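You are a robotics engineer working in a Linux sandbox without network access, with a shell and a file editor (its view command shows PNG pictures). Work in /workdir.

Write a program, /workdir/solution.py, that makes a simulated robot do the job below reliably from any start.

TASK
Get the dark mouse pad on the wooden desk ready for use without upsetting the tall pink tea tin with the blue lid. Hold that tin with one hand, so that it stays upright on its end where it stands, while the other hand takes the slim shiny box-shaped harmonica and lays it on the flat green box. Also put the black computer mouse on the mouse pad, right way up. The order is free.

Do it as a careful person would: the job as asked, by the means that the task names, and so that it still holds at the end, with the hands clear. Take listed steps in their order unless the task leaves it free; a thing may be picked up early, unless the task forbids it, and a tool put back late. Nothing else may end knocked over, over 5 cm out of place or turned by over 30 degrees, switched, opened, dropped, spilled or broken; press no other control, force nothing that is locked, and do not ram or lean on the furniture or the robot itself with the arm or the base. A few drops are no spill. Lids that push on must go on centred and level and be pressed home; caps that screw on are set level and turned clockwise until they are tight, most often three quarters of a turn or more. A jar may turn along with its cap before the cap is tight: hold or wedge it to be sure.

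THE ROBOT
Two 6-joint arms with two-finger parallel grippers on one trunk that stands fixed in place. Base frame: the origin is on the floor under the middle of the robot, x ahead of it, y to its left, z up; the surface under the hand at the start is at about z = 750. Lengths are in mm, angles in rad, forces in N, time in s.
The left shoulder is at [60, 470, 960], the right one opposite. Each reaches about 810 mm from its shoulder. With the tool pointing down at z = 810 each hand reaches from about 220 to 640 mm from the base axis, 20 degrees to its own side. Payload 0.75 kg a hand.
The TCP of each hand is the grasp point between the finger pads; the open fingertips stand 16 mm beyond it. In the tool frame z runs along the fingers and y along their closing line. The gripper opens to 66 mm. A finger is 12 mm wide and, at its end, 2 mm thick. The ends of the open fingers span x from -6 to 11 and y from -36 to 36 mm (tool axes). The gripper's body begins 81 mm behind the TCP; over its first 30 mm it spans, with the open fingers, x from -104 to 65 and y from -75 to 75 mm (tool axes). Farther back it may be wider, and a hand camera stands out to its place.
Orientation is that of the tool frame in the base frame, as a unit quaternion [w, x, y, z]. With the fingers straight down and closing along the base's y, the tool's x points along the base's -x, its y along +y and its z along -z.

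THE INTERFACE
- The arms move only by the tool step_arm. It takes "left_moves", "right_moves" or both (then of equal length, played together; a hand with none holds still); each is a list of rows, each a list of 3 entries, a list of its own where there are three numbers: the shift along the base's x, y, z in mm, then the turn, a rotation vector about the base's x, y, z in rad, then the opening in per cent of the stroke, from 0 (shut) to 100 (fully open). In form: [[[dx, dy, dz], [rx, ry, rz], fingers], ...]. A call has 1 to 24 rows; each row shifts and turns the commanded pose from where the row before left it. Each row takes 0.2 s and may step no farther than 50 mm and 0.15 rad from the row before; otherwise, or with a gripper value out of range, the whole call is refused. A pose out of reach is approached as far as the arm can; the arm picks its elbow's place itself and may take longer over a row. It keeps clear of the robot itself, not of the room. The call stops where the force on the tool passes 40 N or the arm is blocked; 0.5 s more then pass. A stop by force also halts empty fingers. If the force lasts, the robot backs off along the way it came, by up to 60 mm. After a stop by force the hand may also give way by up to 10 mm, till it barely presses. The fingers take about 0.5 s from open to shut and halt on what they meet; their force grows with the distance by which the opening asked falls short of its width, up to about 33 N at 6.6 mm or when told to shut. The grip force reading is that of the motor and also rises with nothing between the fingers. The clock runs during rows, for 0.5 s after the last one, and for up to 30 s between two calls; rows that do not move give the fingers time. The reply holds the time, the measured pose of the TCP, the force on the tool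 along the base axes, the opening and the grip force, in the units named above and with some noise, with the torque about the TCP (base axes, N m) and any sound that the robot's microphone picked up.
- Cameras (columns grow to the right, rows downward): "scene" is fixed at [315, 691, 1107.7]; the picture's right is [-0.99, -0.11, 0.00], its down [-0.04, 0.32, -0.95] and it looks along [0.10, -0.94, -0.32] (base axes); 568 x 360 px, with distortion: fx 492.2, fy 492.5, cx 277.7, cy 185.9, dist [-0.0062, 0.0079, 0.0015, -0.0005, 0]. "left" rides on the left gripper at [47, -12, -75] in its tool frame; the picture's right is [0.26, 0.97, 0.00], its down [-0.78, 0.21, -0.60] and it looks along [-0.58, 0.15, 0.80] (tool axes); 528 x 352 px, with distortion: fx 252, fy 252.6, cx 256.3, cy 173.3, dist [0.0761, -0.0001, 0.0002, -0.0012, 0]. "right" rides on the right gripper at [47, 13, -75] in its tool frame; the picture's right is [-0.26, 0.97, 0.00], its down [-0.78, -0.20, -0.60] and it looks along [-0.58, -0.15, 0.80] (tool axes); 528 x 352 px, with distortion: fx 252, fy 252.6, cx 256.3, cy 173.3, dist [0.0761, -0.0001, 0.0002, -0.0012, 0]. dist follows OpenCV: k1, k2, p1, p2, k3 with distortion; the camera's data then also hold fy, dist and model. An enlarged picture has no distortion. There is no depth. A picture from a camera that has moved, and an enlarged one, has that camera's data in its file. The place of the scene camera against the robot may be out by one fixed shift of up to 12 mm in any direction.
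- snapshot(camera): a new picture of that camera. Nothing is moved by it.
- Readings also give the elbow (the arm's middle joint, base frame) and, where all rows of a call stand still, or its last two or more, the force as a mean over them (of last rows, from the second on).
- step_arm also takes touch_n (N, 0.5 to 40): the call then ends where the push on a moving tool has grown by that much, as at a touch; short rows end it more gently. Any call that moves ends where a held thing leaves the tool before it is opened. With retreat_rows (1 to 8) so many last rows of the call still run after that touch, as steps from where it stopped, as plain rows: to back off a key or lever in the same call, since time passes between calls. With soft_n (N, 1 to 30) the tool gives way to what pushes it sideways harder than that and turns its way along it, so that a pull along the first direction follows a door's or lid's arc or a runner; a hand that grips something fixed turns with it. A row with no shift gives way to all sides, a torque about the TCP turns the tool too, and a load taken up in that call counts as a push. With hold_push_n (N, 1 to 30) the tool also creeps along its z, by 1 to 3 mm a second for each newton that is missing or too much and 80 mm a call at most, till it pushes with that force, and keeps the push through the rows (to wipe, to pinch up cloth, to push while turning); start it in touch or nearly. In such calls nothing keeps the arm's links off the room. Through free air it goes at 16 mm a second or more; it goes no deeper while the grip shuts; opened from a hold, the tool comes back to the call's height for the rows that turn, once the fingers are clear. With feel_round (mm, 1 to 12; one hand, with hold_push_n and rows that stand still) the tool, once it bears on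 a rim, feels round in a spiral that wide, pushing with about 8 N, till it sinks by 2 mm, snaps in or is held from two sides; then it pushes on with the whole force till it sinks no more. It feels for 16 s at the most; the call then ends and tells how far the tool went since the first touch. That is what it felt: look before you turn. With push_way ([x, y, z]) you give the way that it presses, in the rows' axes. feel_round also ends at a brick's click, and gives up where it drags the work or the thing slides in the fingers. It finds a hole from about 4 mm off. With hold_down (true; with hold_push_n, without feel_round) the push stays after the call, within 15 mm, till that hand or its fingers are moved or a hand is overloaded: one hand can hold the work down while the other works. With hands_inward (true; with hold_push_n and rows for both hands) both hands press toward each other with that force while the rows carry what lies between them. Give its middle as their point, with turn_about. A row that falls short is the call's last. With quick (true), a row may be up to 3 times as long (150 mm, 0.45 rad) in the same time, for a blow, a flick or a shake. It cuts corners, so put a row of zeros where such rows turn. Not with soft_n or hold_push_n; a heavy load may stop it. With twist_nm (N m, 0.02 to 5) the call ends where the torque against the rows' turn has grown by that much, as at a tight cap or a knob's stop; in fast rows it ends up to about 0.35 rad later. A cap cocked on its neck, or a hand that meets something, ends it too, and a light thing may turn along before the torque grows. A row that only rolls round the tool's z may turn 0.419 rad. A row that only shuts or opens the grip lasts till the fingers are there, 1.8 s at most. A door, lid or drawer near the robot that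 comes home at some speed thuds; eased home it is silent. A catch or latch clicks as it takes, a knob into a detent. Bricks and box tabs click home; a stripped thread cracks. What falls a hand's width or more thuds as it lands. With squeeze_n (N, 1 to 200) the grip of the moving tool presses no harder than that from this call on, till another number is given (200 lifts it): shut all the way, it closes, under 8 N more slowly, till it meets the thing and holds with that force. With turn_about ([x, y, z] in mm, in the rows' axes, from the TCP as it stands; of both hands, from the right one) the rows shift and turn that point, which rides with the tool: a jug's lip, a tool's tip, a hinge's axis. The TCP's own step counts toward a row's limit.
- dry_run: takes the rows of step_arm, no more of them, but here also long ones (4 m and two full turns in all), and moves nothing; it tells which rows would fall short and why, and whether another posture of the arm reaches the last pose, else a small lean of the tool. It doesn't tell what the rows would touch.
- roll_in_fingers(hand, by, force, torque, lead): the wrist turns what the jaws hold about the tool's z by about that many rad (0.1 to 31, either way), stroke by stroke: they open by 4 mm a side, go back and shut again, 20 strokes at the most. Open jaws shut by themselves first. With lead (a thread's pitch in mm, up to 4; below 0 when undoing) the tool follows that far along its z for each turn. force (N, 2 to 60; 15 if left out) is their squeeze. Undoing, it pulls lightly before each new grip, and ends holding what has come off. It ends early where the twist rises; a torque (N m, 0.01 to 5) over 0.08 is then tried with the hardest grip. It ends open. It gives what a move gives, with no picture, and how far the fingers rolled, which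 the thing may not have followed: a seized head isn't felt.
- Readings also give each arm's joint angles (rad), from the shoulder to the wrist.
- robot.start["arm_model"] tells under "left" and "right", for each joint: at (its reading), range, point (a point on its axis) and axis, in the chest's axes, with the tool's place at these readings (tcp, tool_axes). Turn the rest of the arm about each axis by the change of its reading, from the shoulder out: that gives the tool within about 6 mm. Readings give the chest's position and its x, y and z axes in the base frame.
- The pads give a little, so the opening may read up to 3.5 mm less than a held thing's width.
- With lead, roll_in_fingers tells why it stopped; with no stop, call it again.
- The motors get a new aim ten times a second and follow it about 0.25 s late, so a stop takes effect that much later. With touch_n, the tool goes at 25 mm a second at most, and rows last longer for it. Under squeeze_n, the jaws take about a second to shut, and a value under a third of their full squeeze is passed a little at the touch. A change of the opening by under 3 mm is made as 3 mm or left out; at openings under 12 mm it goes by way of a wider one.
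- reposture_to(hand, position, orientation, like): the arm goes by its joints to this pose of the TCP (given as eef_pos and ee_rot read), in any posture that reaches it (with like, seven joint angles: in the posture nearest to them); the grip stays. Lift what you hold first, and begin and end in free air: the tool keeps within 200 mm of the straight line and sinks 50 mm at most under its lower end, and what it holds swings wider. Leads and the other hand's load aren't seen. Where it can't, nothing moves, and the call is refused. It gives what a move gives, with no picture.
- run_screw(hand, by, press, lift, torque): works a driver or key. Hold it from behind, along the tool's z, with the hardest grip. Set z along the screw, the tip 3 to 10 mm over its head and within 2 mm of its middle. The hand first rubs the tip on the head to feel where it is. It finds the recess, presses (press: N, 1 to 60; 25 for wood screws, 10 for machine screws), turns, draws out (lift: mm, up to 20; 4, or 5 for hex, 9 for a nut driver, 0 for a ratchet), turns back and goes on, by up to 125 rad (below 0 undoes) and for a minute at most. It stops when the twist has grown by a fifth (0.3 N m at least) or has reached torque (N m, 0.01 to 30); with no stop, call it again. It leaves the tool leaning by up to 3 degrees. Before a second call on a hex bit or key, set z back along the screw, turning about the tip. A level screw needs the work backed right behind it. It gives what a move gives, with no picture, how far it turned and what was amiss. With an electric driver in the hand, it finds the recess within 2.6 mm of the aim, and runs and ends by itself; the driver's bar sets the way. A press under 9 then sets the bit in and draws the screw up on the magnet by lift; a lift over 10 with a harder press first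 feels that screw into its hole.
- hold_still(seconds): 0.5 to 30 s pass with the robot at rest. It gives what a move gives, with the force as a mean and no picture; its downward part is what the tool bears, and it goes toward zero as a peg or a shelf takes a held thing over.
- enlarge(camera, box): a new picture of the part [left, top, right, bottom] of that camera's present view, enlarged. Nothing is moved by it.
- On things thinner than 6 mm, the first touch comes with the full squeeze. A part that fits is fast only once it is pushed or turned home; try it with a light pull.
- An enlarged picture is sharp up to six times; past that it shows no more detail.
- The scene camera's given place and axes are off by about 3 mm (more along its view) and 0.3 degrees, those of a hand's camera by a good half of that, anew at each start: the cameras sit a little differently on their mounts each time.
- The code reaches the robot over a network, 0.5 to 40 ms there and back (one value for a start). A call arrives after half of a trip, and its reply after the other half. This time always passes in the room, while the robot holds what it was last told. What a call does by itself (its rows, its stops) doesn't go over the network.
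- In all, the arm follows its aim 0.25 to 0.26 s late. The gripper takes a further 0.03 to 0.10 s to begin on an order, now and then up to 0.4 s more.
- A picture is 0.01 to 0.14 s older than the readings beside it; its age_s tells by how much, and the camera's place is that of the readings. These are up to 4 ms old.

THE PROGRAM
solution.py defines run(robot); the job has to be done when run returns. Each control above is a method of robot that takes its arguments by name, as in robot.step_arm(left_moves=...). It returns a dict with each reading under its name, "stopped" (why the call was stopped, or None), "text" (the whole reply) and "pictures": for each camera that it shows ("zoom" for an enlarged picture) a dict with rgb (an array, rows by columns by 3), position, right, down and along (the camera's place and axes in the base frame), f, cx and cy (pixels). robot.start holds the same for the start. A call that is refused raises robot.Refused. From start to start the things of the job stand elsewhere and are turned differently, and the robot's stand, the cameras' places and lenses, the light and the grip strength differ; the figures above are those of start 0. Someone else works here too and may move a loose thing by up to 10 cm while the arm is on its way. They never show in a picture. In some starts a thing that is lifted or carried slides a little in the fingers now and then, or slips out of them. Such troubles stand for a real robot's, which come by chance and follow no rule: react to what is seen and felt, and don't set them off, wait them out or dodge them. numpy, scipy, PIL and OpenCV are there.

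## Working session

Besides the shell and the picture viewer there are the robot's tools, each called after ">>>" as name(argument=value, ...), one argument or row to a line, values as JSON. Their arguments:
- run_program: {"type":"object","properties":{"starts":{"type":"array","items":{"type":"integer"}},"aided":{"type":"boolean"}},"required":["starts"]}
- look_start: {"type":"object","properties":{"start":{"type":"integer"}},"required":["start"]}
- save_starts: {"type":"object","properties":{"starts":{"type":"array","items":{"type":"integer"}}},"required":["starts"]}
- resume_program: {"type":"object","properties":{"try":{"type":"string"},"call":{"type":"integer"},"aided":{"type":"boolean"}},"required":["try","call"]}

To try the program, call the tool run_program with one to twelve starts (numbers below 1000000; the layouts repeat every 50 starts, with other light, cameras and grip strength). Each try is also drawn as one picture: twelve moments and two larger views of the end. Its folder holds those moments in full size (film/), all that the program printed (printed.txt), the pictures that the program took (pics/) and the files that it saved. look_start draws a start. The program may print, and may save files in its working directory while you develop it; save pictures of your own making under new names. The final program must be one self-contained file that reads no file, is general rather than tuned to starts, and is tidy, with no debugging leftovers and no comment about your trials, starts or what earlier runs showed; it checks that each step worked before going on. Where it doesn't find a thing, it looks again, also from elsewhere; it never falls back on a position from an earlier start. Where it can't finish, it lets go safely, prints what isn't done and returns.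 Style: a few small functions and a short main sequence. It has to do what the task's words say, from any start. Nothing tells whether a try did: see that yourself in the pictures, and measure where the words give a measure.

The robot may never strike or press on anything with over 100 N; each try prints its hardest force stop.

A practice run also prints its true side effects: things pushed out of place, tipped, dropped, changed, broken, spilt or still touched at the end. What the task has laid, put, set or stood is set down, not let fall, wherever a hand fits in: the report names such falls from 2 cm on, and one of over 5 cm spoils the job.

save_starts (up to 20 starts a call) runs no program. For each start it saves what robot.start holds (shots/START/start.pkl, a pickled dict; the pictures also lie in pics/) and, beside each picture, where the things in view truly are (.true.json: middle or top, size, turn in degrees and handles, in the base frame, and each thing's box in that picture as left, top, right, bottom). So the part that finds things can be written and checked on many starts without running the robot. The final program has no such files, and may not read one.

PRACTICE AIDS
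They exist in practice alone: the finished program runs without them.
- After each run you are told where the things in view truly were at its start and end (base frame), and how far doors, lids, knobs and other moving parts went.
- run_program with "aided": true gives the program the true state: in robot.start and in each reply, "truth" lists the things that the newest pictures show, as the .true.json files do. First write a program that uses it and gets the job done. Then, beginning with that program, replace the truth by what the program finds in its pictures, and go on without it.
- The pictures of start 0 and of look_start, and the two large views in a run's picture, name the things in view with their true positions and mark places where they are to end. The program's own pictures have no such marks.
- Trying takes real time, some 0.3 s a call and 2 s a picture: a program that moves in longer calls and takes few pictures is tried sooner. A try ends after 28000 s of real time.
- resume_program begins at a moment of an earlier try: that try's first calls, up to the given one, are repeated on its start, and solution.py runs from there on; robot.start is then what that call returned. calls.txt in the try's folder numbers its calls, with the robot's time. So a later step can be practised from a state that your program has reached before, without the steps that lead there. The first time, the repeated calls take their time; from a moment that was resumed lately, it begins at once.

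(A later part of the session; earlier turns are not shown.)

```bash
cd /workdir; cat > dev/mont.py <<'E'
import sys,cv2,numpy as np,os
def mont(files,out,cols=3,w=568,h=360,labels=None):
    ims=[]
    for i,f in enumerate(files):
        im=cv2.imread(f) if isinstance(f,str) else f
        im=cv2.resize(im,(w,h),interpolation=cv2.INTER_AREA if im.shape[1]>w else cv2.INTER_CUBIC)
        cv2.putText(im,(labels[i] if labels else f if isinstance(f,str) else str(i)),(3,14),0,0.45,(0,255,255),1)
        ims.append(im)
    while len(ims)%cols: ims.append(np.zeros_like(ims[0]))
    cv2.imwrite(out,np.vstack([np.hstack(ims[i:i+cols]) for i in range(0,len(ims),cols)]))
if __name__=='__main__':
    mont(sys.argv[2:],sys.argv[1])
E
fs=""; for s in 0 1 3 4; do for c in scene left right; do fs="$fs shots/$s/pics/000_$c.png"; done; done; python3 dev/mont.py dev/m1.png $fs
fs=""; for s in 11 21 26 27; do for c in scene left right; do fs="$fs shots/$s/pics/000_$c.png"; done; done; python3 dev/mont.py dev/m2.png $fs
cat shots/26/pics/000_scene.true.json; echo; cat shots/4/pics/000_scene.true.json; echo;  cat shots/4/pics/000_left.true.json
```

```text
{"time_s": 0.0, "things": [{"name": "tea tin", "centre": [541.0, 176.0, 809.0], "size": [74.0, 74.0, 113.0], "yaw": -19.0, "tilt": 0, "foot_top_z": [753.0, 866.0], "box": [234, 315, 267, 351]}, {"name": "harmonica", "centre": [550.0, -18.0, 763.0], "size": [102.0, 28.0, 21.0], "yaw": 137.0, "tilt": 0, "foot_top_z": [753.0, 774.0], "box": [180, 234, 228, 257]}, {"name": "green string box", "centre": [330.0, -172.0, 755.0], "size": [105.0, 105.0, 11.0], "yaw": -67.0, "tilt": 0, "foot_top_z": [750.0, 761.0], "box": [233, 147, 294, 179]}, {"name": "wireless mouse", "centre": [481.0, -176.0, 769.0], "size": [63.0, 117.0, 38.0], "yaw": -67.0,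 "tilt": 0, "foot_top_z": [750.0, 788.0], "box": [183, 154, 227, 199]}, {"name": "mouse pad", "top": [505.0, 91.0, 753.0], "size": [288.0, 230.0], "yaw": -90.0}, {"name": "foam windscreen", "centre": [294.0, 292.0, 981.0], "size": [76.0, 76.0, 89.0], "yaw": 136.0, "tilt": 15, "foot_top_z": [927.0, 1036.0], "box": [388, 285, 446, 340]}, {"name": "microphone", "centre": [287.0, 287.0, 949.0], "moves": "turns", "axis": [-0.72, 0.69, 0.0], "pivot": [317.0, 319.0, 910.0], "now": -0.0, "shut_open": [-25.0, 25.0], "box": [383, 280, 426, 345]}, {"name": "microphone plug", "centre": [269.0, 273.0, 866.0], "size": [21.0, 22.0, 38.0], "yaw": -90.0, "tilt": 0, "foot_top_z": [847.0, 885.0]}, {"name": "microphone cable", "centre": [295.0, 296.0, 868.0], "corners": [[327.0, 317.0, 889.0], [326.0, 328.0, 898.0], [264.0, 273.0, 846.0], [264.0, 269.0, 850.0]], "top_z": 898.0, "box": [389, 327, 397, 345]}, {"name": "computer glass door", "centre": [493.0, -257.0, 958.0], "handles": [[353.0, -247.0, 808.0]], "moves": "turns", "axis": [0.0, 0.0, -1.0], "pivot": [649.0, -253.0, 950.0], "now": 0.0, "shut_open": [0.0, 42.0], "box": [44, 11, 245, 170]}, {"name": "boom head", "centre": [339.0, 347.0, 903.0], "moves": "turns", "axis": [-0.72, 0.69, 0.0], "pivot": [352.0, 360.0, 917.0], "now": -0.0, "shut_open": [-45.0, 12.0], "box": [386, 342, 409, 374]}, {"name": "lid", "centre": [541.0, 176.0, 860.0], "size": [82.0, 82.0, 18.0], "yaw": -19.0, "tilt": 0, "foot_top_z": [851.0, 869.0], "box": [220, 300, 266, 351]}, {"name": "toy robot", "centre": [363.0, -280.0, 820.0], "size": [34.0, 16.0, 40.0], "yaw": -140.0, "tilt": 0, "foot_top_z": [800.0, 840.0], "box": [225, 99, 236, 116]}, {"name": "green string box flap", "centre": [329.0, -172.0, 761.0], "handles": [[279.0, -194.0, 761.0]], "moves": "turns",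 "axis": [-0.39, 0.92, 0.0], "pivot": [378.0, -151.0, 761.0], "now": -0.0, "shut_open": [0.0, 150.0], "box": [233, 124, 294, 178]}, {"name": "mouse pad", "centre": [505.0, 91.0, 751.0], "size": [328.0, 270.0, 3.0], "yaw": -89.0, "tilt": 0, "foot_top_z": [750.0, 753.0], "box": [157, 193, 338, 374]}, {"name": "forward arrow key", "centre": [484.0, 267.0, 778.0], "handles": [[483.0, 267.0, 784.0]], "moves": "slides", "axis": [0.1, 0.0, -1.0], "now": -0.0, "shut_open": [0.0, 4.0], "box": [288, 352, 300, 365]}]}
{"time_s": 0.0, "things": [{"name": "tea tin", "centre": [575.0, 231.0, 809.0], "size": [74.0, 74.0, 113.0], "yaw": -5.0, "tilt": 0, "foot_top_z": [753.0, 866.0], "box": [317, 148, 362, 200]}, {"name": "harmonica", "centre": [447.0, 53.0, 763.0], "size": [102.0, 28.0, 21.0], "yaw": -7.0, "tilt": 0, "foot_top_z": [753.0, 774.0], "box": [325, 225, 378, 252]}, {"name": "green string box", "centre": [324.0, -90.0, 755.0], "size": [105.0, 105.0, 11.0], "yaw": -6.0, "tilt": 0, "foot_top_z": [750.0, 761.0], "box": [308, 300, 410, 352]}, {"name": "wireless mouse", "centre": [499.0, -92.0, 769.0], "size": [63.0, 117.0, 38.0], "yaw": 67.0, "tilt": 0, "foot_top_z": [750.0, 788.0], "box": [398, 249, 471, 287]}, {"name": "mouse pad", "top": [505.0, 141.0, 753.0], "size": [288.0, 230.0], "yaw": -90.0}, {"name": "computer glass door", "centre": [492.0, -207.0, 958.0], "handles": [[352.0, -198.0, 808.0]], "moves": "turns", "axis": [0.0, 0.0, -1.0], "pivot": [648.0, -203.0, 950.0], "now": 0.0, "shut_open": [0.0, 42.0], "box": [427, 83, 568, 330]}, {"name": "toy robot", "centre": [363.0, -231.0, 820.0], "size": [34.0, 16.0, 40.0], "yaw": -140.0, "tilt": 0, "foot_top_z": [800.0, 840.0], "box": [456, 304, 474, 340]}, {"name": "green string box flap", "centre": [324.0, -91.0, 761.0], "handles":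 [[318.0, -145.0, 761.0]], "moves": "turns", "axis": [-0.99, 0.1, 0.0], "pivot": [329.0, -38.0, 761.0], "now": -0.0, "shut_open": [0.0, 150.0], "box": [309, 279, 410, 345]}, {"name": "main mouse button", "centre": [465.0, -95.0, 774.0], "handles": [[455.0, -94.0, 774.0]], "moves": "slides", "axis": [0.0, 0.0, -1.0], "now": -0.0, "shut_open": [0.0, 1.0], "box": [405, 257, 444, 281]}, {"name": "scroll wheel", "centre": [470.0, -80.0, 772.0], "moves": "turns", "axis": [0.39, 0.92, 0.0], "pivot": [470.0, -80.0, 772.0], "now": 0.0, "shut_open": [0.0, 360.0], "box": [414, 259, 425, 266]}, {"name": "mouse forward button", "centre": [474.0, -113.0, 769.0], "handles": [[473.0, -115.0, 769.0]], "moves": "slides", "axis": [0.39, 0.92, 0.0], "now": -0.0, "shut_open": [0.0, 1.0], "box": [434, 274, 442, 278]}, {"name": "second mouse button", "centre": [477.0, -66.0, 773.0], "handles": [[469.0, -59.0, 774.0]], "moves": "slides", "axis": [0.0, 0.0, -1.0], "now": -0.0, "shut_open": [0.0, 1.0], "box": [399, 251, 435, 269]}, {"name": "mouse back button", "centre": [489.0, -120.0, 769.0], "handles": [[488.0, -122.0, 769.0]], "moves": "slides", "axis": [0.39, 0.92, 0.0], "now": -0.0, "shut_open": [0.0, 1.0]}, {"name": "furry clip microphone", "centre": [517.0, 580.0, 1009.0], "size": [59.0, 68.0, 58.0], "yaw": -90.0, "tilt": 0, "foot_top_z": [980.0, 1038.0], "box": [220, 39, 238, 65]}, {"name": "boom upper arm", "centre": [468.0, 530.0, 965.0], "handles": [[423.0, 483.0, 946.0]], "moves": "turns", "axis": [-0.72, 0.69, 0.0], "pivot": [586.0, 653.0, 1014.0], "now": 0.0, "shut_open": [-12.0, 45.0], "box": [213, 42, 243, 110]}, {"name": "boom upper link", "centre": [483.0, 546.0, 945.0], "moves": "turns", "axis": [-0.72, 0.69, 0.0], "pivot": [587.0, 654.0, 984.0], "now": 0.0, "shut_open": [-12.0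, 45.0], "box": [212, 52, 244, 125]}]}
{"time_s": 0.0, "things": [{"name": "tea tin", "centre": [575.0, 231.0, 809.0], "size": [74.0, 74.0, 113.0], "yaw": -5.0, "tilt": 0, "foot_top_z": [753.0, 866.0]}, {"name": "harmonica", "centre": [447.0, 53.0, 763.0], "size": [102.0, 28.0, 21.0], "yaw": -7.0, "tilt": 0, "foot_top_z": [753.0, 774.0]}, {"name": "green string box", "centre": [324.0, -90.0, 755.0], "size": [105.0, 105.0, 11.0], "yaw": -6.0, "tilt": 0, "foot_top_z": [750.0, 761.0]}, {"name": "wireless mouse", "centre": [499.0, -92.0, 769.0], "size": [63.0, 117.0, 38.0], "yaw": 67.0, "tilt": 0, "foot_top_z": [750.0, 788.0]}, {"name": "mouse pad", "top": [505.0, 141.0, 753.0], "size": [288.0, 230.0], "yaw": -90.0}, {"name": "computer glass door", "centre": [492.0, -207.0, 958.0], "handles": [[352.0, -198.0, 808.0]], "moves": "turns", "axis": [0.0, 0.0, -1.0], "pivot": [648.0, -203.0, 950.0], "now": 0.0, "shut_open": [0.0, 42.0]}, {"name": "toy robot", "centre": [363.0, -231.0, 820.0], "size": [34.0, 16.0, 40.0], "yaw": -140.0, "tilt": 0, "foot_top_z": [800.0, 840.0]}, {"name": "green string box flap", "centre": [324.0, -91.0, 761.0], "handles": [[318.0, -145.0, 761.0]], "moves": "turns", "axis": [-0.99, 0.1, 0.0], "pivot": [329.0, -38.0, 761.0], "now": -0.0, "shut_open": [0.0, 150.0]}, {"name": "main mouse button", "centre": [465.0, -95.0, 774.0], "handles": [[455.0, -94.0, 774.0]], "moves": "slides", "axis": [0.0, 0.0, -1.0], "now": -0.0, "shut_open": [0.0, 1.0]}, {"name": "scroll wheel", "centre": [470.0, -80.0, 772.0], "moves": "turns", "axis": [0.39, 0.92, 0.0], "pivot": [470.0, -80.0, 772.0], "now": 0.0, "shut_open": [0.0, 360.0]}, {"name": "mouse forward button", "centre": [474.0, -113.0, 769.0], "handles": [[473.0, -115.0, 769.0]], "moves": "slides", "axis": [0.39,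 0.92, 0.0], "now": -0.0, "shut_open": [0.0, 1.0]}, {"name": "second mouse button", "centre": [477.0, -66.0, 773.0], "handles": [[469.0, -59.0, 774.0]], "moves": "slides", "axis": [0.0, 0.0, -1.0], "now": -0.0, "shut_open": [0.0, 1.0]}, {"name": "mouse back button", "centre": [489.0, -120.0, 769.0], "handles": [[488.0, -122.0, 769.0]], "moves": "slides", "axis": [0.39, 0.92, 0.0], "now": -0.0, "shut_open": [0.0, 1.0]}, {"name": "furry clip microphone", "centre": [517.0, 580.0, 1009.0], "size": [59.0, 68.0, 58.0], "yaw": -90.0, "tilt": 0, "foot_top_z": [980.0, 1038.0]}, {"name": "boom upper arm", "centre": [468.0, 530.0, 965.0], "handles": [[423.0, 483.0, 946.0]], "moves": "turns", "axis": [-0.72, 0.69, 0.0], "pivot": [586.0, 653.0, 1014.0], "now": 0.0, "shut_open": [-12.0, 45.0], "box": [36, 325, 61, 363]}, {"name": "boom upper link", "centre": [483.0, 546.0, 945.0], "moves": "turns", "axis": [-0.72, 0.69, 0.0], "pivot": [587.0, 654.0, 984.0], "now": 0.0, "shut_open": [-12.0, 45.0], "box": [-31, 200, 87, 335]}]}
```

View /workdir/dev/m1.png

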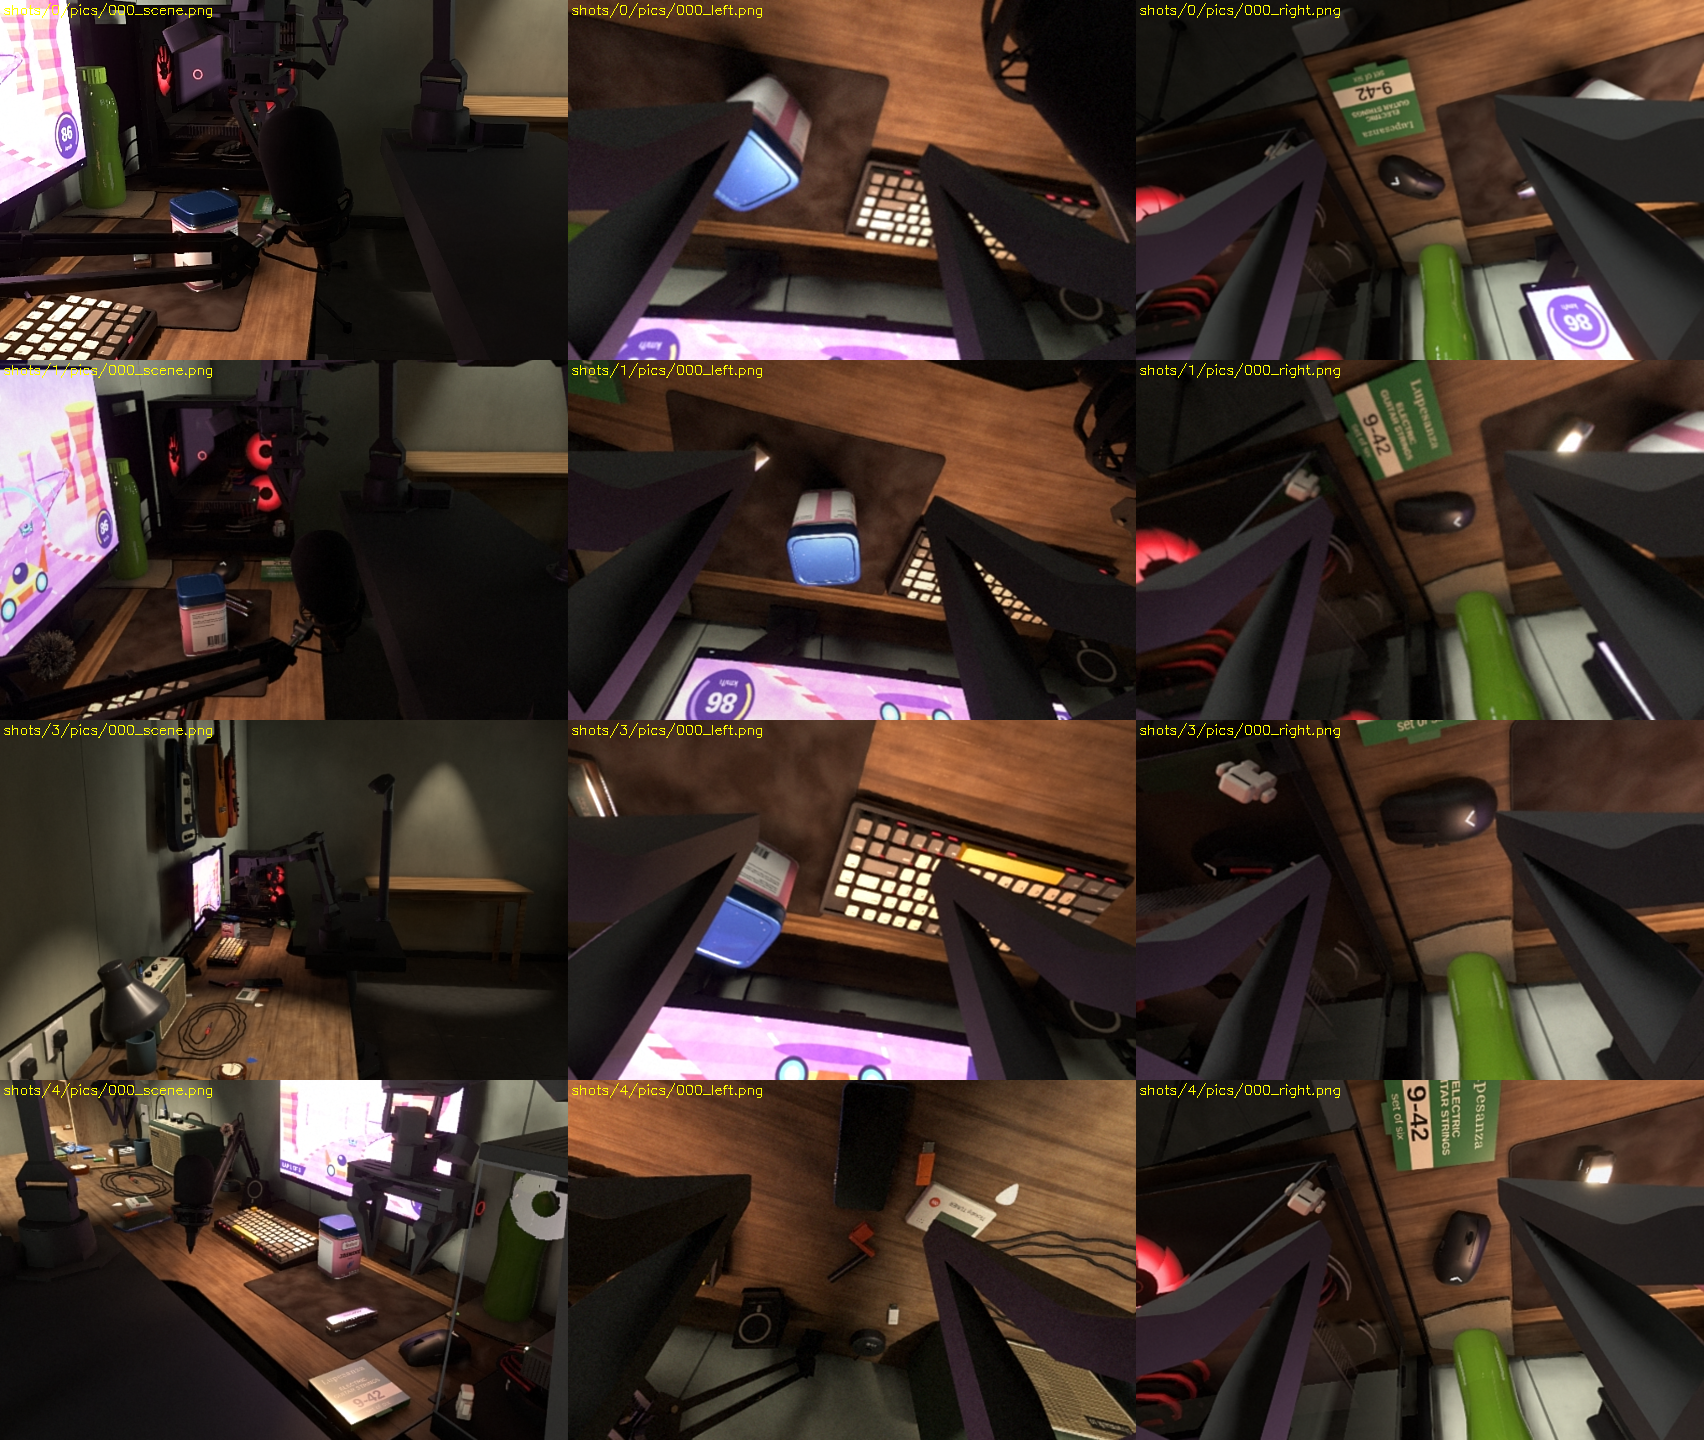

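View /workdir/dev/m2.png

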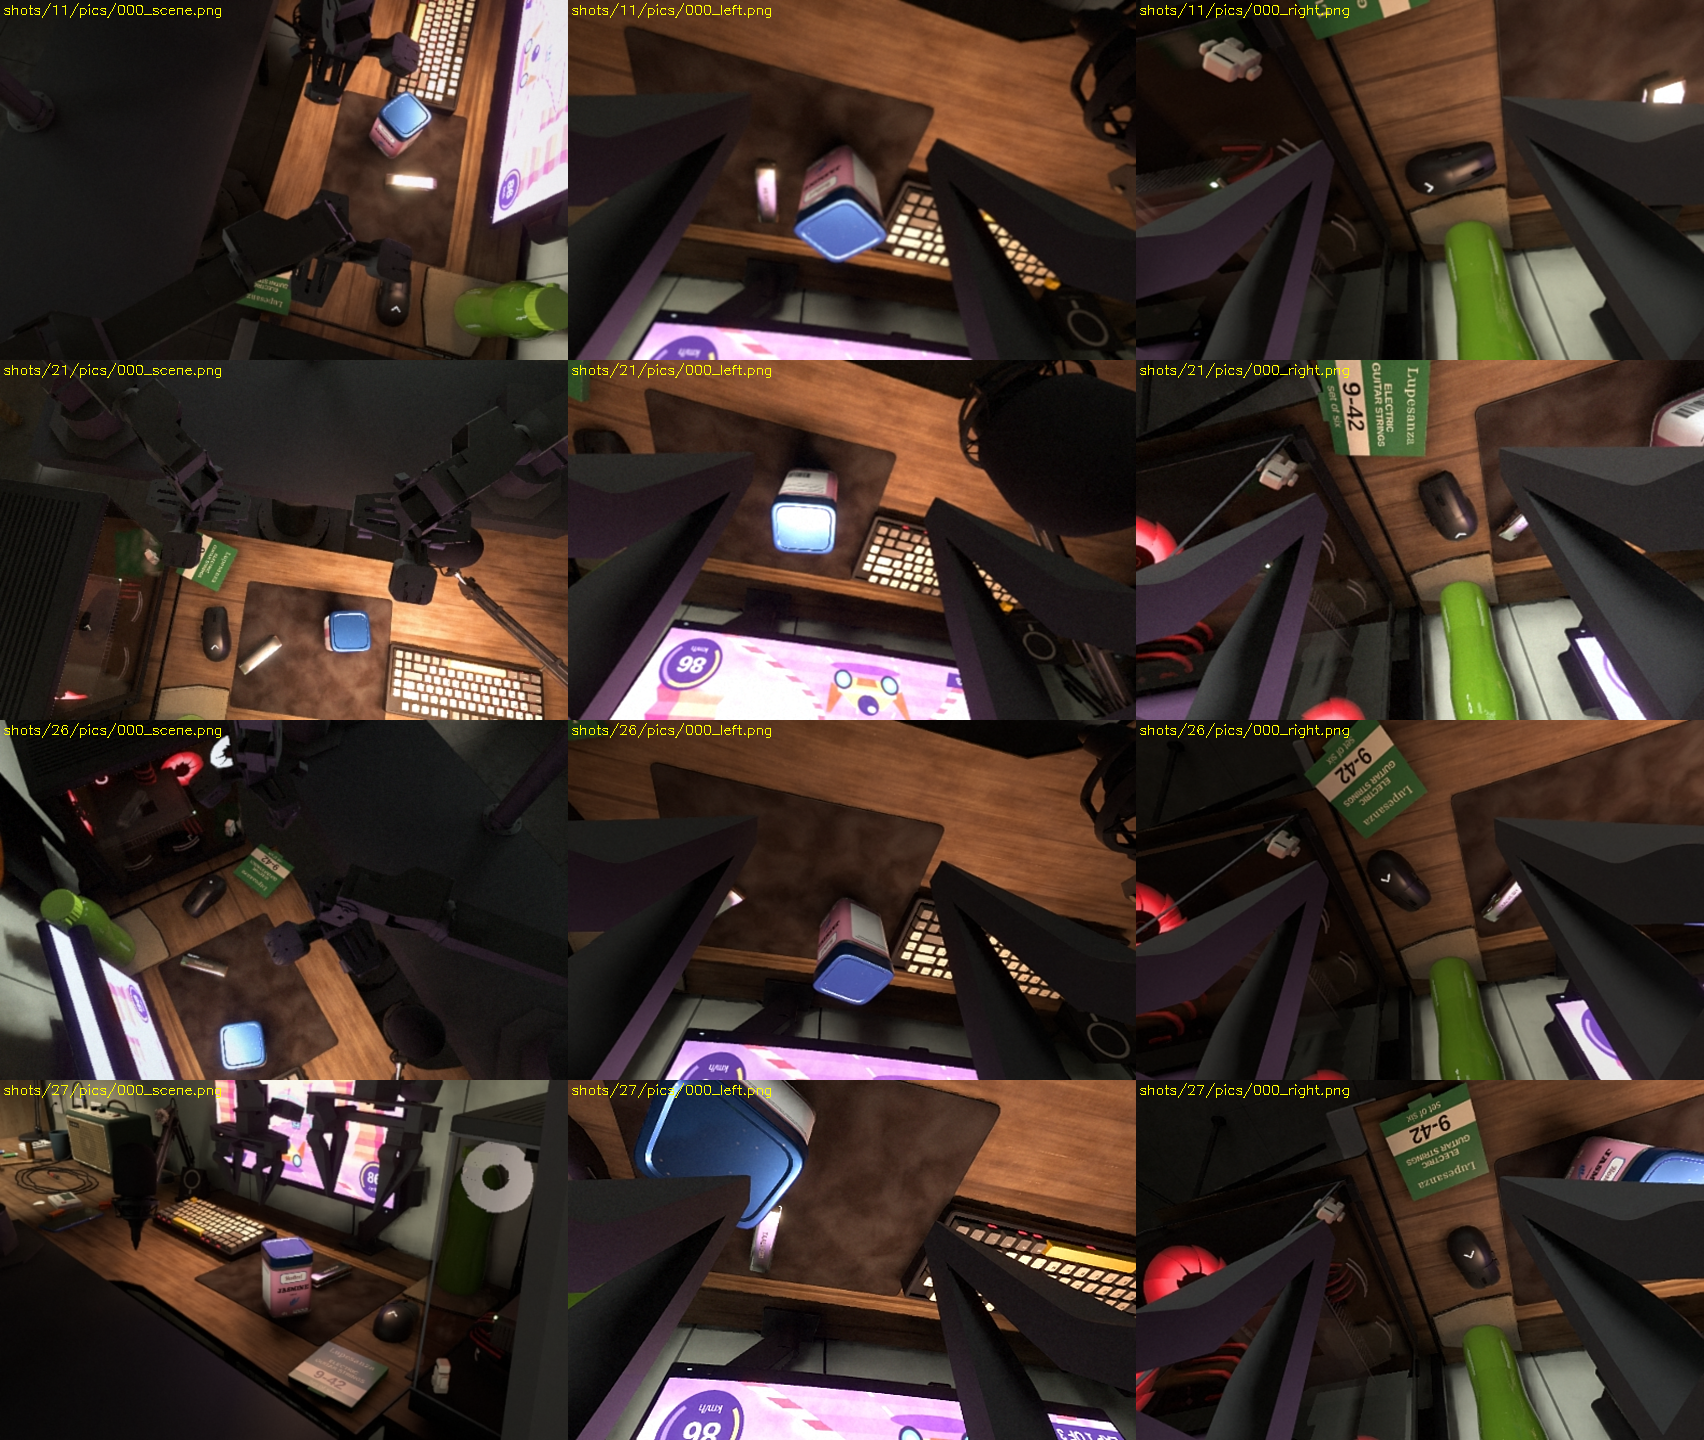

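```bash
cd /workdir; cat > solution.py <<'E'
import numpy as np, pickle, time, os, sys
def run(robot):
    print(os.getcwd(), os.listdir('.'), os.path.exists('/workdir/dev'), sys.version, os.cpu_count())
    print([a for a in dir(robot) if not a.startswith('_')])
    log=[robot.start]
    def do(f,**k):
        t=time.time(); r=getattr(robot,f)(**k); print('##',f,k if f!='step_arm' else '', round(time.time()-t,2)); print(r['text']); print({c:(p['rgb'].shape) for c,p in r.get('pictures',{}).items()}, [k for k in r]); log.append(r); return r
    do('step_arm',right_moves=[[[20,20,-10],[0,0,0],100]]*4)
    do('hold_still',seconds=1)
    do('snapshot',camera='right')
    do('enlarge',camera='right',box=[180,100,356,217])
    do('enlarge',camera='scene',box=[300,0,568,180])
    do('dry_run',right_moves=[[[100,0,-150],[0,0,0],100],[[0,0,0],[0,0,3],100]])
    pickle.dump(log,open('log.pkl','wb'))
E
```

```text
(no output)
```

>>> run_program(
  starts=[4],
  aided=true,
)

```text
start 4: the program ran to its end; ended at 3 s after 6 calls; force stops 0; side effects: none; picture: runs/003_start4/film.png
truly, at the start (base frame, mm): tea tin middle [575.0, 231.0, 809.0], turned -5.0 degrees; harmonica middle [447.0, 53.0, 763.0], turned -7.0 degrees; green string box middle [324.0, -90.0, 755.0], turned -6.0 degrees; wireless mouse middle [499.0, -92.0, 769.0], turned 67.0 degrees; mouse pad top [505.0, 141.0, 753.0], turned -90.0 degrees; computer glass door middle [492.0, -207.0, 958.0], turned to 0.0 degrees (shut 0.0, open 42.0); toy robot middle [363.0, -231.0, 820.0], turned -140.0 degrees; green string box flap middle [324.0, -91.0, 761.0], turned to -0.0 degrees (shut 0.0, open 150.0); main mouse button middle [465.0, -95.0, 774.0], slid to -0.0 (shut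 0.0, open 1.0); scroll wheel middle [470.0, -80.0, 772.0], turned to 0.0 degrees (shut 0.0, open 360.0); mouse forward button middle [474.0, -113.0, 769.0], slid to -0.0 (shut 0.0, open 1.0); second mouse button middle [477.0, -66.0, 773.0], slid to -0.0 (shut 0.0, open 1.0); mouse back button middle [489.0, -120.0, 769.0], slid to -0.0 (shut 0.0, open 1.0); furry clip microphone middle [517.0, 580.0, 1009.0], turned -90.0 degrees; boom upper arm middle [468.0, 530.0, 965.0], turned to 0.0 degrees (shut -12.0, open 45.0); boom upper link middle [483.0, 546.0, 945.0], turned to 0.0 degrees (shut -12.0, open 45.0)
truly, at the end (base frame, mm): tea tin middle [575.0, 231.0, 809.0], turned -5.0 degrees; harmonica middle [447.0, 53.0, 763.0], turned -7.0 degrees; green string box middle [324.0, -90.0, 755.0], turned -6.0 degrees; wireless mouse middle [499.0, -92.0, 769.0], turned 67.0 degrees; mouse pad top [505.0, 141.0, 753.0], turned -90.0 degrees; computer glass door middle [492.0, -207.0, 958.0], turned to 0.0 degrees (shut 0.0, open 42.0); second mouse button middle [477.0, -66.0, 773.0], slid to -0.0 (shut 0.0, open 1.0); scroll wheel middle [470.0, -80.0, 772.0], turned to 0.0 degrees (shut 0.0, open 360.0); main mouse button middle [465.0, -95.0, 774.0], slid to -0.0 (shut 0.0, open 1.0); mouse forward button middle [474.0, -113.0, 769.0], slid to -0.0 (shut 0.0, open 1.0); mouse back button middle [489.0, -120.0, 769.0], slid to -0.0 (shut 0.0, open 1.0); green string box flap middle [324.0, -91.0, 761.0], turned to -0.0 degrees (shut 0.0, open 150.0); toy robot middle [363.0, -231.0, 820.0], turned -140.0 degrees; furry clip microphone middle [517.0, 580.0, 1009.0], turned -90.0 degrees; boom upper arm middle [468.0, 530.0, 965.0], turned to 0.0 degrees (shut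 -12.0, open 45.0); mouse pad middle [505.0, 141.0, 751.0], turned -89.0 degrees
truly, parts that move: computer glass door turns from 0 (shut) to 42 (open) degrees: 0 at the start, 0 to 0 on the way, 0 at the end; green string box flap turns from 0 (shut) to 150 (open) degrees: -0 at the start, -0 to -0 on the way, -0 at the end; main mouse button slides from 0 (shut) to 1 (open) mm: -0 at the start, -0 to -0 on the way, -0 at the end; scroll wheel turns from 0 (shut) to 360 (open) degrees: 0 at the start, 0 to 0 on the way, 0 at the end; mouse forward button slides from 0 (shut) to 1 (open) mm: -0 at the start, -0 to -0 on the way, -0 at the end; second mouse button slides from 0 (shut) to 1 (open) mm: -0 at the start, -0 to -0 on the way, -0 at the end; mouse back button slides from 0 (shut) to 1 (open) mm: -0 at the start, -0 to -0 on the way, -0 at the end; boom upper arm turns from -12 (shut) to 45 (open) degrees: 0 at the start, 0 to 0 on the way, 0 at the end
ow', 'right_eef_pos', 'right_ee_rot', 'right_wrist_force', 'right_wrist_torque', 'right_grip_width', 'right_finger_force', 'right_joint angles', 'right_elbow', "right joints allow a turn about the tool's z of", 'chest position', 'chest axes', 'truth', 'pictures']
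## hold_still {'seconds': 1} 0.83
t: 2.9
left_eef_pos: [300.1, 743.2, 1036.7]
left_ee_rot: [-0.012, 0.0, 1.0, -0.014]
left_wrist_force: [-0.1, 2.2, 1.0]
left_mean force: [0.78, 1.54, 0.88]
left_wrist_torque: [-0.09, -0.04, -0.03]
left_grip_width: 66.0
left_finger_force: 0.0
left_joint angles: [-0.85, 0.042, 0.0, 1.599, 0.0, 1.539, -0.85]
left_elbow: [108.0, 524.1, 1257.0]
right_eef_pos: [411.3, -38.7, 947.6]
right_ee_rot: [-0.003, -0.001, 1.0, -0.003]
right_wrist_force: [-13.1, -15.8, -3.3]
right_mean force: [-16.43, -19.21, -5.02]
right_wrist_torque: [0.05, -0.11, -0.04]
right_grip_width: 66.0
right_finger_force: 0.0
right_joint angles: [0.887, 0.813, 0.0, 0.675, 0.002, 1.66, 0.883]
right_elbow: [223.8, -269.2, 1123.0]
chest position: [-0.1, -0.0, 960.2]
chest axes: [[1.0, 0.0, 0.0], [0.0, 1.0, 0.0], [0.0, 0.0, 1.0]]
{} ['stopped', 'text', 't', 'left_eef_pos', 'left_ee_rot', 'left_wrist_force', 'left_mean force', 'left_wrist_torque', 'left_grip_width', 'left_finger_force', 'left_joint angles', 'left_elbow', 'right_eef_pos', 'right_ee_rot', 'right_wrist_force', 'right_mean force', 'right_wrist_torque', 'right_grip_width', 'right_finger_force', 'right_joint angles', 'right_elbow', 'chest position', 'chest axes', 'truth', 'pictures']
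## snapshot {'camera': 'right'} 0.62
taken
{'right': (352, 528, 3)} ['stopped', 'text', 'taken', 'truth', 'pictures']
## enlarge {'camera': 'right', 'box': [180, 100, 356, 217]} 0.38
3.03 times; it has an f, cx and cy of its own
{'zoom': (354, 528, 3)} ['stopped', 'text', '3.03 times; it has an f, cx and cy of its own', 'truth', 'pictures']
## enlarge {'camera': 'scene', 'box': [300, 0, 568, 180]} 0.42
1.98 times; it has an f, cx and cy of its own
{'zoom': (357, 568, 3)} ['stopped', 'text', '1.98 times; it has an f, cx and cy of its own', 'truth', 'pictures']
## dry_run {'right_moves': [[[100, 0, -150], [0, 0, 0], 100], [[0, 0, 0], [0, 0, 3], 100]]} 0.31
right hand would fall short: row 1, 2 (row 1: joint 2 at its end (1 is at the shoulder); short by 57.0 mm and 0.0 rad; no clear posture reaches the last pose from here; it does with the tool turned by [0.524, -0.07, 0.0] rad about the base axes)
{} ['stopped', 'text', 'right hand would fall short', 'truth', 'pictures']
```

```bash
cd /workdir; ls -R runs/003_start4; head -60 runs/003_start4/printed.txt; cat runs/003_start4/calls.txt
```

```text
runs/003_start4:
calls.txt
film
film.png
log.pkl
pics
printed.txt
solution.py

runs/003_start4/film:
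00_0s.png
01_0s.png
02_0s.png
03_0s.png
04_0s.png
05_0s.png
06_3s.png
07_3s.png
08_3s.png
09_3s.png
10_3s.png
11_3s.png

runs/003_start4/pics:
000_left.json
000_left.png
000_right.json
000_right.png
000_scene.json
000_scene.png
003_right.json
003_right.png
004_zoom.json
004_zoom.png
005_zoom.json
005_zoom.png
/workdir/runs/003_start4 ['.link', 'solution.py', 'printed.txt', 'pics'] True 3.13.15 (main, Aug  5 2026, 12:25:43) [GCC 15.3.0] 2
['Refused', 'start']
## step_arm  0.94
t: 1.3
left_eef_pos: [300.1, 743.3, 1036.8]
left_ee_rot: [-0.012, 0.0, 1.0, -0.014]
left_wrist_force: [1.6, 1.6, 1.4]
left_wrist_torque: [-0.04, -0.03, 0.01]
left_grip_width: 66.0
left_finger_force: 0.0
left_joint angles: [-0.85, 0.042, 0.0, 1.599, 0.0, 1.539, -0.85]
left_elbow: [108.0, 524.1, 1257.0]
right_eef_pos: [410.4, -39.7, 947.6]
right_ee_rot: [-0.003, -0.001, 1.0, -0.003]
right_wrist_force: [-18.6, -20.9, -6.2]
right_wrist_torque: [0.14, -0.22, -0.05]
right_grip_width: 66.0
right_finger_force: 0.0
right_joint angles: [0.887, 0.805, 0.0, 0.693, 0.002, 1.653, 0.883]
right_elbow: [223.2, -271.0, 1125.2]
right joints allow a turn about the tool's z of: [2.094, -3.84]
chest position: [-0.1, -0.0, 960.2]
chest axes: [[1.0, 0.0, 0.0], [0.0, 1.0, 0.0], [0.0, 0.0, 1.0]]
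{} ['stopped', 'text', 't', 'left_eef_pos', 'left_ee_rot', 'left_wrist_force', 'left_wrist_torque', 'left_grip_width', 'left_finger_force', 'left_joint angles', 'left_elbow', 'right_eef_pos', 'right_ee_rot', 'right_wrist_force', 'right_wrist_torque', 'right_grip_width', 'right_finger_force', 'right_joint angles', 'right_elbow', "right joints allow a turn about the tool's z of", 'chest position', 'chest axes', 'truth', 'pictures']
## hold_still {'seconds': 1} 0.83
t: 2.9
left_eef_pos: [300.1, 743.2, 1036.7]
left_ee_rot: [-0.012, 0.0, 1.0, -0.014]
left_wrist_force: [-0.1, 2.2, 1.0]
left_mean force: [0.78, 1.54, 0.88]
left_wrist_torque: [-0.09, -0.04, -0.03]
left_grip_width: 66.0
left_finger_force: 0.0
left_joint angles: [-0.85, 0.042, 0.0, 1.599, 0.0, 1.539, -0.85]
left_elbow: [108.0, 524.1, 1257.0]
right_eef_pos: [411.3, -38.7, 947.6]
right_ee_rot: [-0.003, -0.001, 1.0, -0.003]
right_wrist_force: [-13.1, -15.8, -3.3]
right_mean force: [-16.43, -19.21, -5.02]
right_wrist_torque: [0.05, -0.11, -0.04]
right_grip_width: 66.0
right_finger_force: 0.0
right_joint angles: [0.887, 0.813, 0.0, 0.675, 0.002, 1.66, 0.883]
right_elbow: [223.8, -269.2, 1123.0]
chest position: [-0.1, -0.0, 960.2]
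chest axes: [[1.0, 0.0, 0.0], [0.0, 1.0, 0.0], [0.0, 0.0, 1.0]]
{} ['stopped', 'text', 't', 'left_eef_pos', 'left_ee_rot', 'left_wrist_force', 'left_mean force', 'left_wrist_torque', 'left_grip_width', 'left_finger_force', 'left_joint angles', 'left_elbow', 'right_eef_pos', 'right_ee_rot', 'right_wrist_force', 'right_mean force', 'right_wrist_torque', 'right_grip_width', 'right_finger_force', 'right_joint angles', 'right_elbow', 'chest position', 'chest axes', 'truth', 'pictures']
## snapshot {'camera': 'right'} 0.62
taken
{'right': (352, 528, 3)} ['stopped', 'text', 'taken', 'truth', 'pictures']
## enlarge {'camera': 'right', 'box': [180, 100, 356, 217]} 0.38
3.03 times; it has an f, cx and cy of its own
{'zoom': (354, 528, 3)} ['stopped', 'text', '3.03 times; it has an f, cx and cy of its own', 'truth', 'pictures']
## enlarge {'camera': 'scene', 'box': [300, 0, 568, 180]} 0.42
1.98 times; it has an f, cx and cy of its own
{'zoom': (357, 568, 3)} ['stopped', 'text', '1.98 times; it has an f, cx and cy of its own', 'truth', 'pictures']
## dry_run {'right_moves': [[[100, 0, -150], [0, 0, 0], 100], [[0, 0, 0], [0, 0, 3], 100]]} 0.31
right hand would fall short: row 1, 2 (row 1: joint 2 at its end (1 is at the shoulder); short by 57.0 mm and 0.0 rad; no clear posture reaches the last pose from here; it does with the tool turned by [0.524, -0.07, 0.0] rad about the base axes)
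{} ['stopped', 'text', 'right hand would fall short', 'truth', 'pictures']
1 1.3 s step_arm
2 2.9 s hold_still
3 2.9 s snapshot
4 3.0 s enlarge
5 3.0 s enlarge
6 3.0 s dry_run
```

View /workdir/runs/003_start4/film.png

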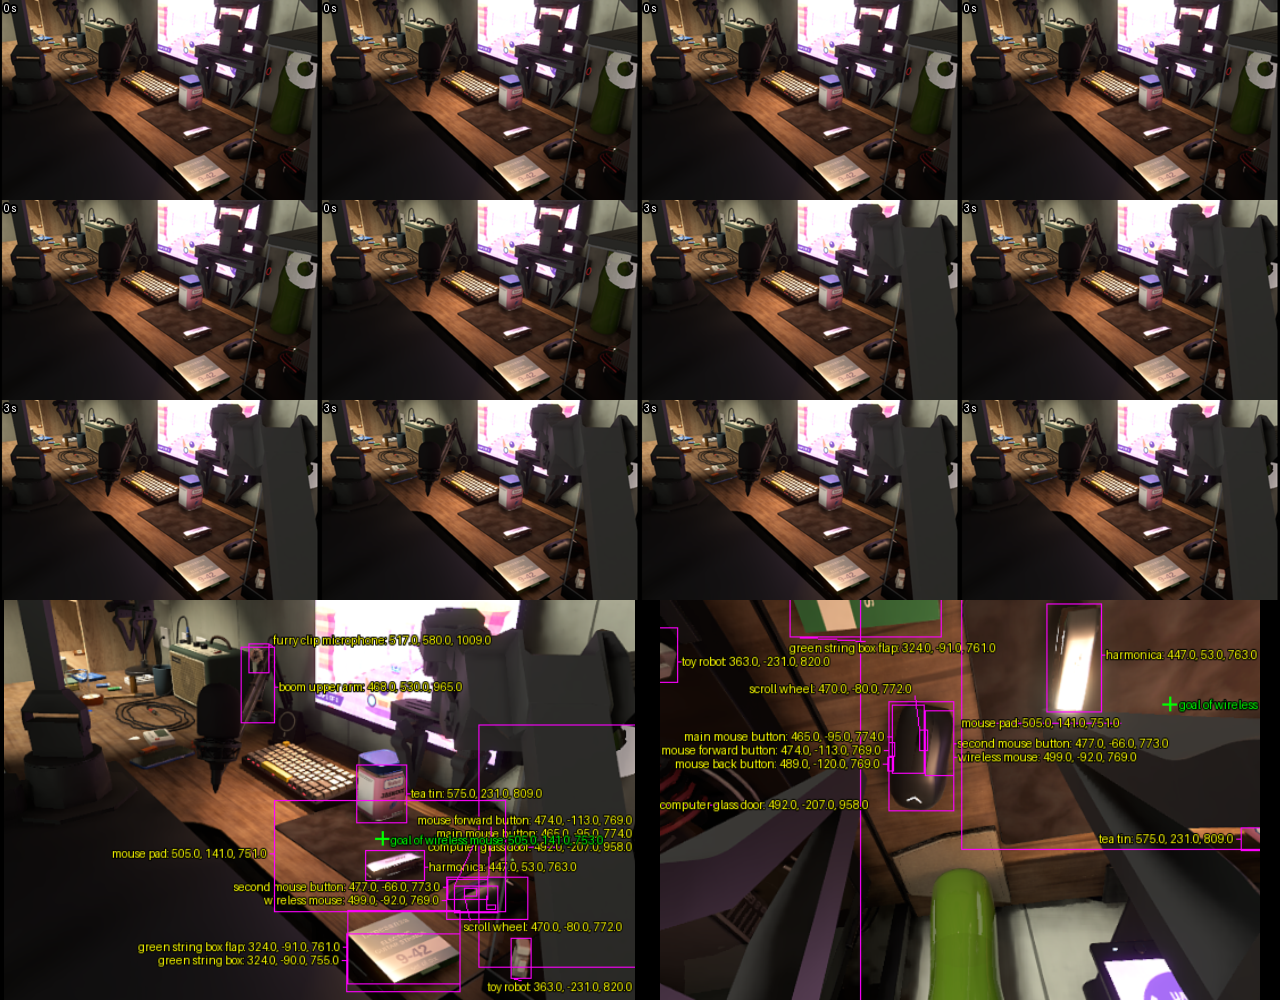

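```bash
cd /workdir; cat > dev/lib.py <<'E'
import pickle,json,os,cv2,numpy as np
def load(s): return pickle.load(open(f'/workdir/shots/{s}/start.pkl','rb'))
def truth(s):
    T={}
    for c in ['scene','left','right']:
        for t in json.load(open(f'/workdir/shots/{s}/pics/000_{c}.true.json'))['things']:
            T.setdefault(t['name'],t)
    return T
PADS={1:(505,91),12:(555,91),36:(505,141),37:(555,91),39:(505,91)}
def padxy(s):
    t=truth(s).get('mouse pad')
    if t is None: return np.array(PADS[s],float)
    return np.array(t.get('top',t.get('centre'))[:2])
STARTS=sorted(int(x) for x in os.listdir('/workdir/shots'))
def bright(rgb,g=0.5):
    return (255*(rgb/255.)**g).astype(np.uint8)[:,:,::-1].copy()
def proj(p,X):
    X=np.atleast_2d(X)-p['position']
    R=np.array([p['right'],p['down'],p['along']])
    c=X@R.T
    x,y=c[:,0]/c[:,2],c[:,1]/c[:,2]
    d=p.get('dist')
    if d is not None:
        k1,k2,p1,p2,k3=d; r2=x*x+y*y; k=1+k1*r2+k2*r2*r2+k3*r2**3
        x,y=x*k+2*p1*x*y+p2*(r2+2*x*x),y*k+p1*(r2+2*y*y)+2*p2*x*y
    return np.c_[p['f']*x+p['cx'],p.get('fy',p['f'])*y+p['cy']],c[:,2]
def ray(p,uv):
    K=np.array([[p['f'],0,p['cx']],[0,p.get('fy',p['f']),p['cy']],[0,0,1]])
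    n=cv2.undistortPoints(np.array(uv,float).reshape(-1,1,2),K,np.array(p.get('dist',np.zeros(5)),float)).reshape(-1,2)
    R=np.array([p['right'],p['down'],p['along']])
    d=np.c_[n,np.ones(len(n))]@R
    return d/np.linalg.norm(d,axis=1)[:,None]
def grid(im,k,step=50):
    im=im.copy()
    for x in range(0,im.shape[1]//k,step):
        cv2.line(im,(x*k,0),(x*k,8),(0,255,255),1); cv2.putText(im,str(x),(x*k+2,18),0,0.35,(0,255,255),1)
    for y in range(0,im.shape[0]//k,step):
        cv2.line(im,(0,y*k),(8,y*k),(0,255,255),1); cv2.putText(im,str(y),(10,y*k+4),0,0.35,(0,255,255),1)
    return im
E
cd dev; python3 -c "
from lib import *
from mont import mont
ss=[5,6,7,10,14,15,16,17,22,29,30,36]
mont([bright(load(s)['pictures']['scene']['rgb']) for s in ss],'m1.png',labels=[str(s) for s in ss])
names={}
for s in STARTS:
    for n,t in truth(s).items():
        if 'mouse' in n or 'key' in n or n in('tea tin','lid','harmonica','scroll wheel') or 'green' in n: continue
        t=dict(t); t.pop('box',0); o=np.r_[padxy(s),0]
        for k in('centre','pivot','corners','handles'):
            if k in t: t[k]=(np.array(t[k])-o).tolist()
        names.setdefault(n,t)
for n,t in names.items(): print(t)
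"
```

```text
{'name': 'foam windscreen', 'centre': [-211.0, 201.0, 981.0], 'size': [76.0, 76.0, 89.0], 'yaw': 136.0, 'tilt': 15, 'foot_top_z': [927.0, 1036.0]}
{'name': 'microphone', 'centre': [-218.0, 196.0, 949.0], 'moves': 'turns', 'axis': [-0.72, 0.69, 0.0], 'pivot': [-188.0, 228.0, 910.0], 'now': -0.0, 'shut_open': [-25.0, 25.0]}
{'name': 'microphone plug', 'centre': [-236.0, 182.0, 866.0], 'size': [21.0, 22.0, 38.0], 'yaw': -90.0, 'tilt': 0, 'foot_top_z': [847.0, 885.0]}
{'name': 'microphone cable', 'centre': [-210.0, 205.0, 868.0], 'corners': [[-178.0, 226.0, 889.0], [-179.0, 237.0, 898.0], [-241.0, 182.0, 846.0], [-241.0, 178.0, 850.0]], 'top_z': 898.0}
{'name': 'boom head', 'centre': [-166.0, 256.0, 903.0], 'moves': 'turns', 'axis': [-0.72, 0.69, 0.0], 'pivot': [-153.0, 269.0, 917.0], 'now': -0.0, 'shut_open': [-45.0, 12.0]}
{'name': 'computer glass door', 'centre': [-13.0, -348.0, 958.0], 'handles': [[-153.0, -339.0, 808.0]], 'moves': 'turns', 'axis': [0.0, 0.0, -1.0], 'pivot': [143.0, -344.0, 950.0], 'now': 0.0, 'shut_open': [0.0, 42.0]}
{'name': 'toy robot', 'centre': [-142.0, -372.0, 820.0], 'size': [34.0, 16.0, 40.0], 'yaw': -140.0, 'tilt': 0, 'foot_top_z': [800.0, 840.0]}
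{'name': 'furry clip microphone', 'centre': [12.0, 439.0, 1009.0], 'size': [59.0, 68.0, 58.0], 'yaw': -90.0, 'tilt': 0, 'foot_top_z': [980.0, 1038.0]}
{'name': 'boom upper arm', 'centre': [-37.0, 389.0, 965.0], 'handles': [[-82.0, 342.0, 946.0]], 'moves': 'turns', 'axis': [-0.72, 0.69, 0.0], 'pivot': [81.0, 512.0, 1014.0], 'now': 0.0, 'shut_open': [-12.0, 45.0]}
{'name': 'boom upper link', 'centre': [-22.0, 405.0, 945.0], 'moves': 'turns', 'axis': [-0.72, 0.69, 0.0], 'pivot': [82.0, 513.0, 984.0], 'now': 0.0, 'shut_open': [-12.0, 45.0]}
{'name': 'mobile phone', 'centre': [-169.0, 639.0, 754.0], 'size': [73.0, 152.0, 9.0], 'yaw': -78.0, 'tilt': 0, 'foot_top_z': [750.0, 759.0]}
{'name': 'orange usb stick', 'centre': [-181.0, 714.0, 754.0], 'size': [18.0, 8.0, 54.0], 'yaw': -71.0, 'tilt': 90, 'foot_top_z': [750.0, 758.0]}
{'name': 'tuner power button', 'centre': [-142.0, 745.0, 768.0], 'handles': [[-142.0, 745.0, 769.0]], 'moves': 'slides', 'axis': [0.0, 0.0, -1.0], 'now': -0.0, 'shut_open': [0.0, 2.0]}
{'name': 'string winder head', 'centre': [-60.0, 673.0, 757.0], 'moves': 'turns', 'axis': [0.88, -0.47, 0.0], 'pivot': [-50.0, 668.0, 757.0], 'now': 0.0, 'shut_open': [0.0, 360.0]}
{'name': 'boom elbow', 'centre': [78.0, 514.0, 1004.0], 'moves': 'turns', 'axis': [-0.72, 0.69, 0.0], 'pivot': [89.0, 520.0, 1012.0], 'now': -0.0, 'shut_open': [-35.0, 15.0]}
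{'name': 'microphone mute button', 'centre': [-248.0, 184.0, 925.0], 'handles': [[-250.0, 183.0, 926.0]], 'moves': 'slides', 'axis': [0.93, 0.25, -0.25], 'now': -0.0, 'shut_open': [0.0, 2.0]}
{'name': 'guitar tuner', 'centre': [-125.0, 779.0, 758.0], 'size': [104.0, 66.0, 17.0], 'yaw': -98.0, 'tilt': 0, 'foot_top_z': [750.0, 767.0]}
{'name': 'upper case fan', 'centre': [-100.0, -551.0, 986.0], 'moves': 'turns', 'axis': [0.0, 1.0, 0.0], 'pivot': [-100.0, -564.0, 986.0], 'now': 0.0, 'shut_open': [0.0, 360.0]}
{'name': 'string winder', 'centre': [-1.0, 661.0, 758.0], 'size': [93.0, 52.0, 16.0], 'yaw': -28.0, 'tilt': 0, 'foot_top_z': [750.0, 766.0]}
{'name': 'white guitar pick', 'centre': [-177.0, 839.0, 751.0], 'size': [26.0, 31.0, 1.0], 'yaw': -90.0, 'tilt': 0, 'foot_top_z': [750.0, 751.0]}
{'name': 'boom lower link', 'centre': [144.0, 577.0, 902.0], 'moves': 'turns', 'axis': [-0.72, 0.69, 0.0], 'pivot': [215.0, 651.0, 809.0], 'now': -0.0, 'shut_open': [-15.0, 35.0]}
{'name': 'boom lower arm', 'centre': [168.0, 602.0, 908.0], 'moves': 'turns', 'axis': [-0.72, 0.69, 0.0], 'pivot': [231.0, 668.0, 825.0], 'now': -0.0, 'shut_open': [-15.0, 35.0]}
```

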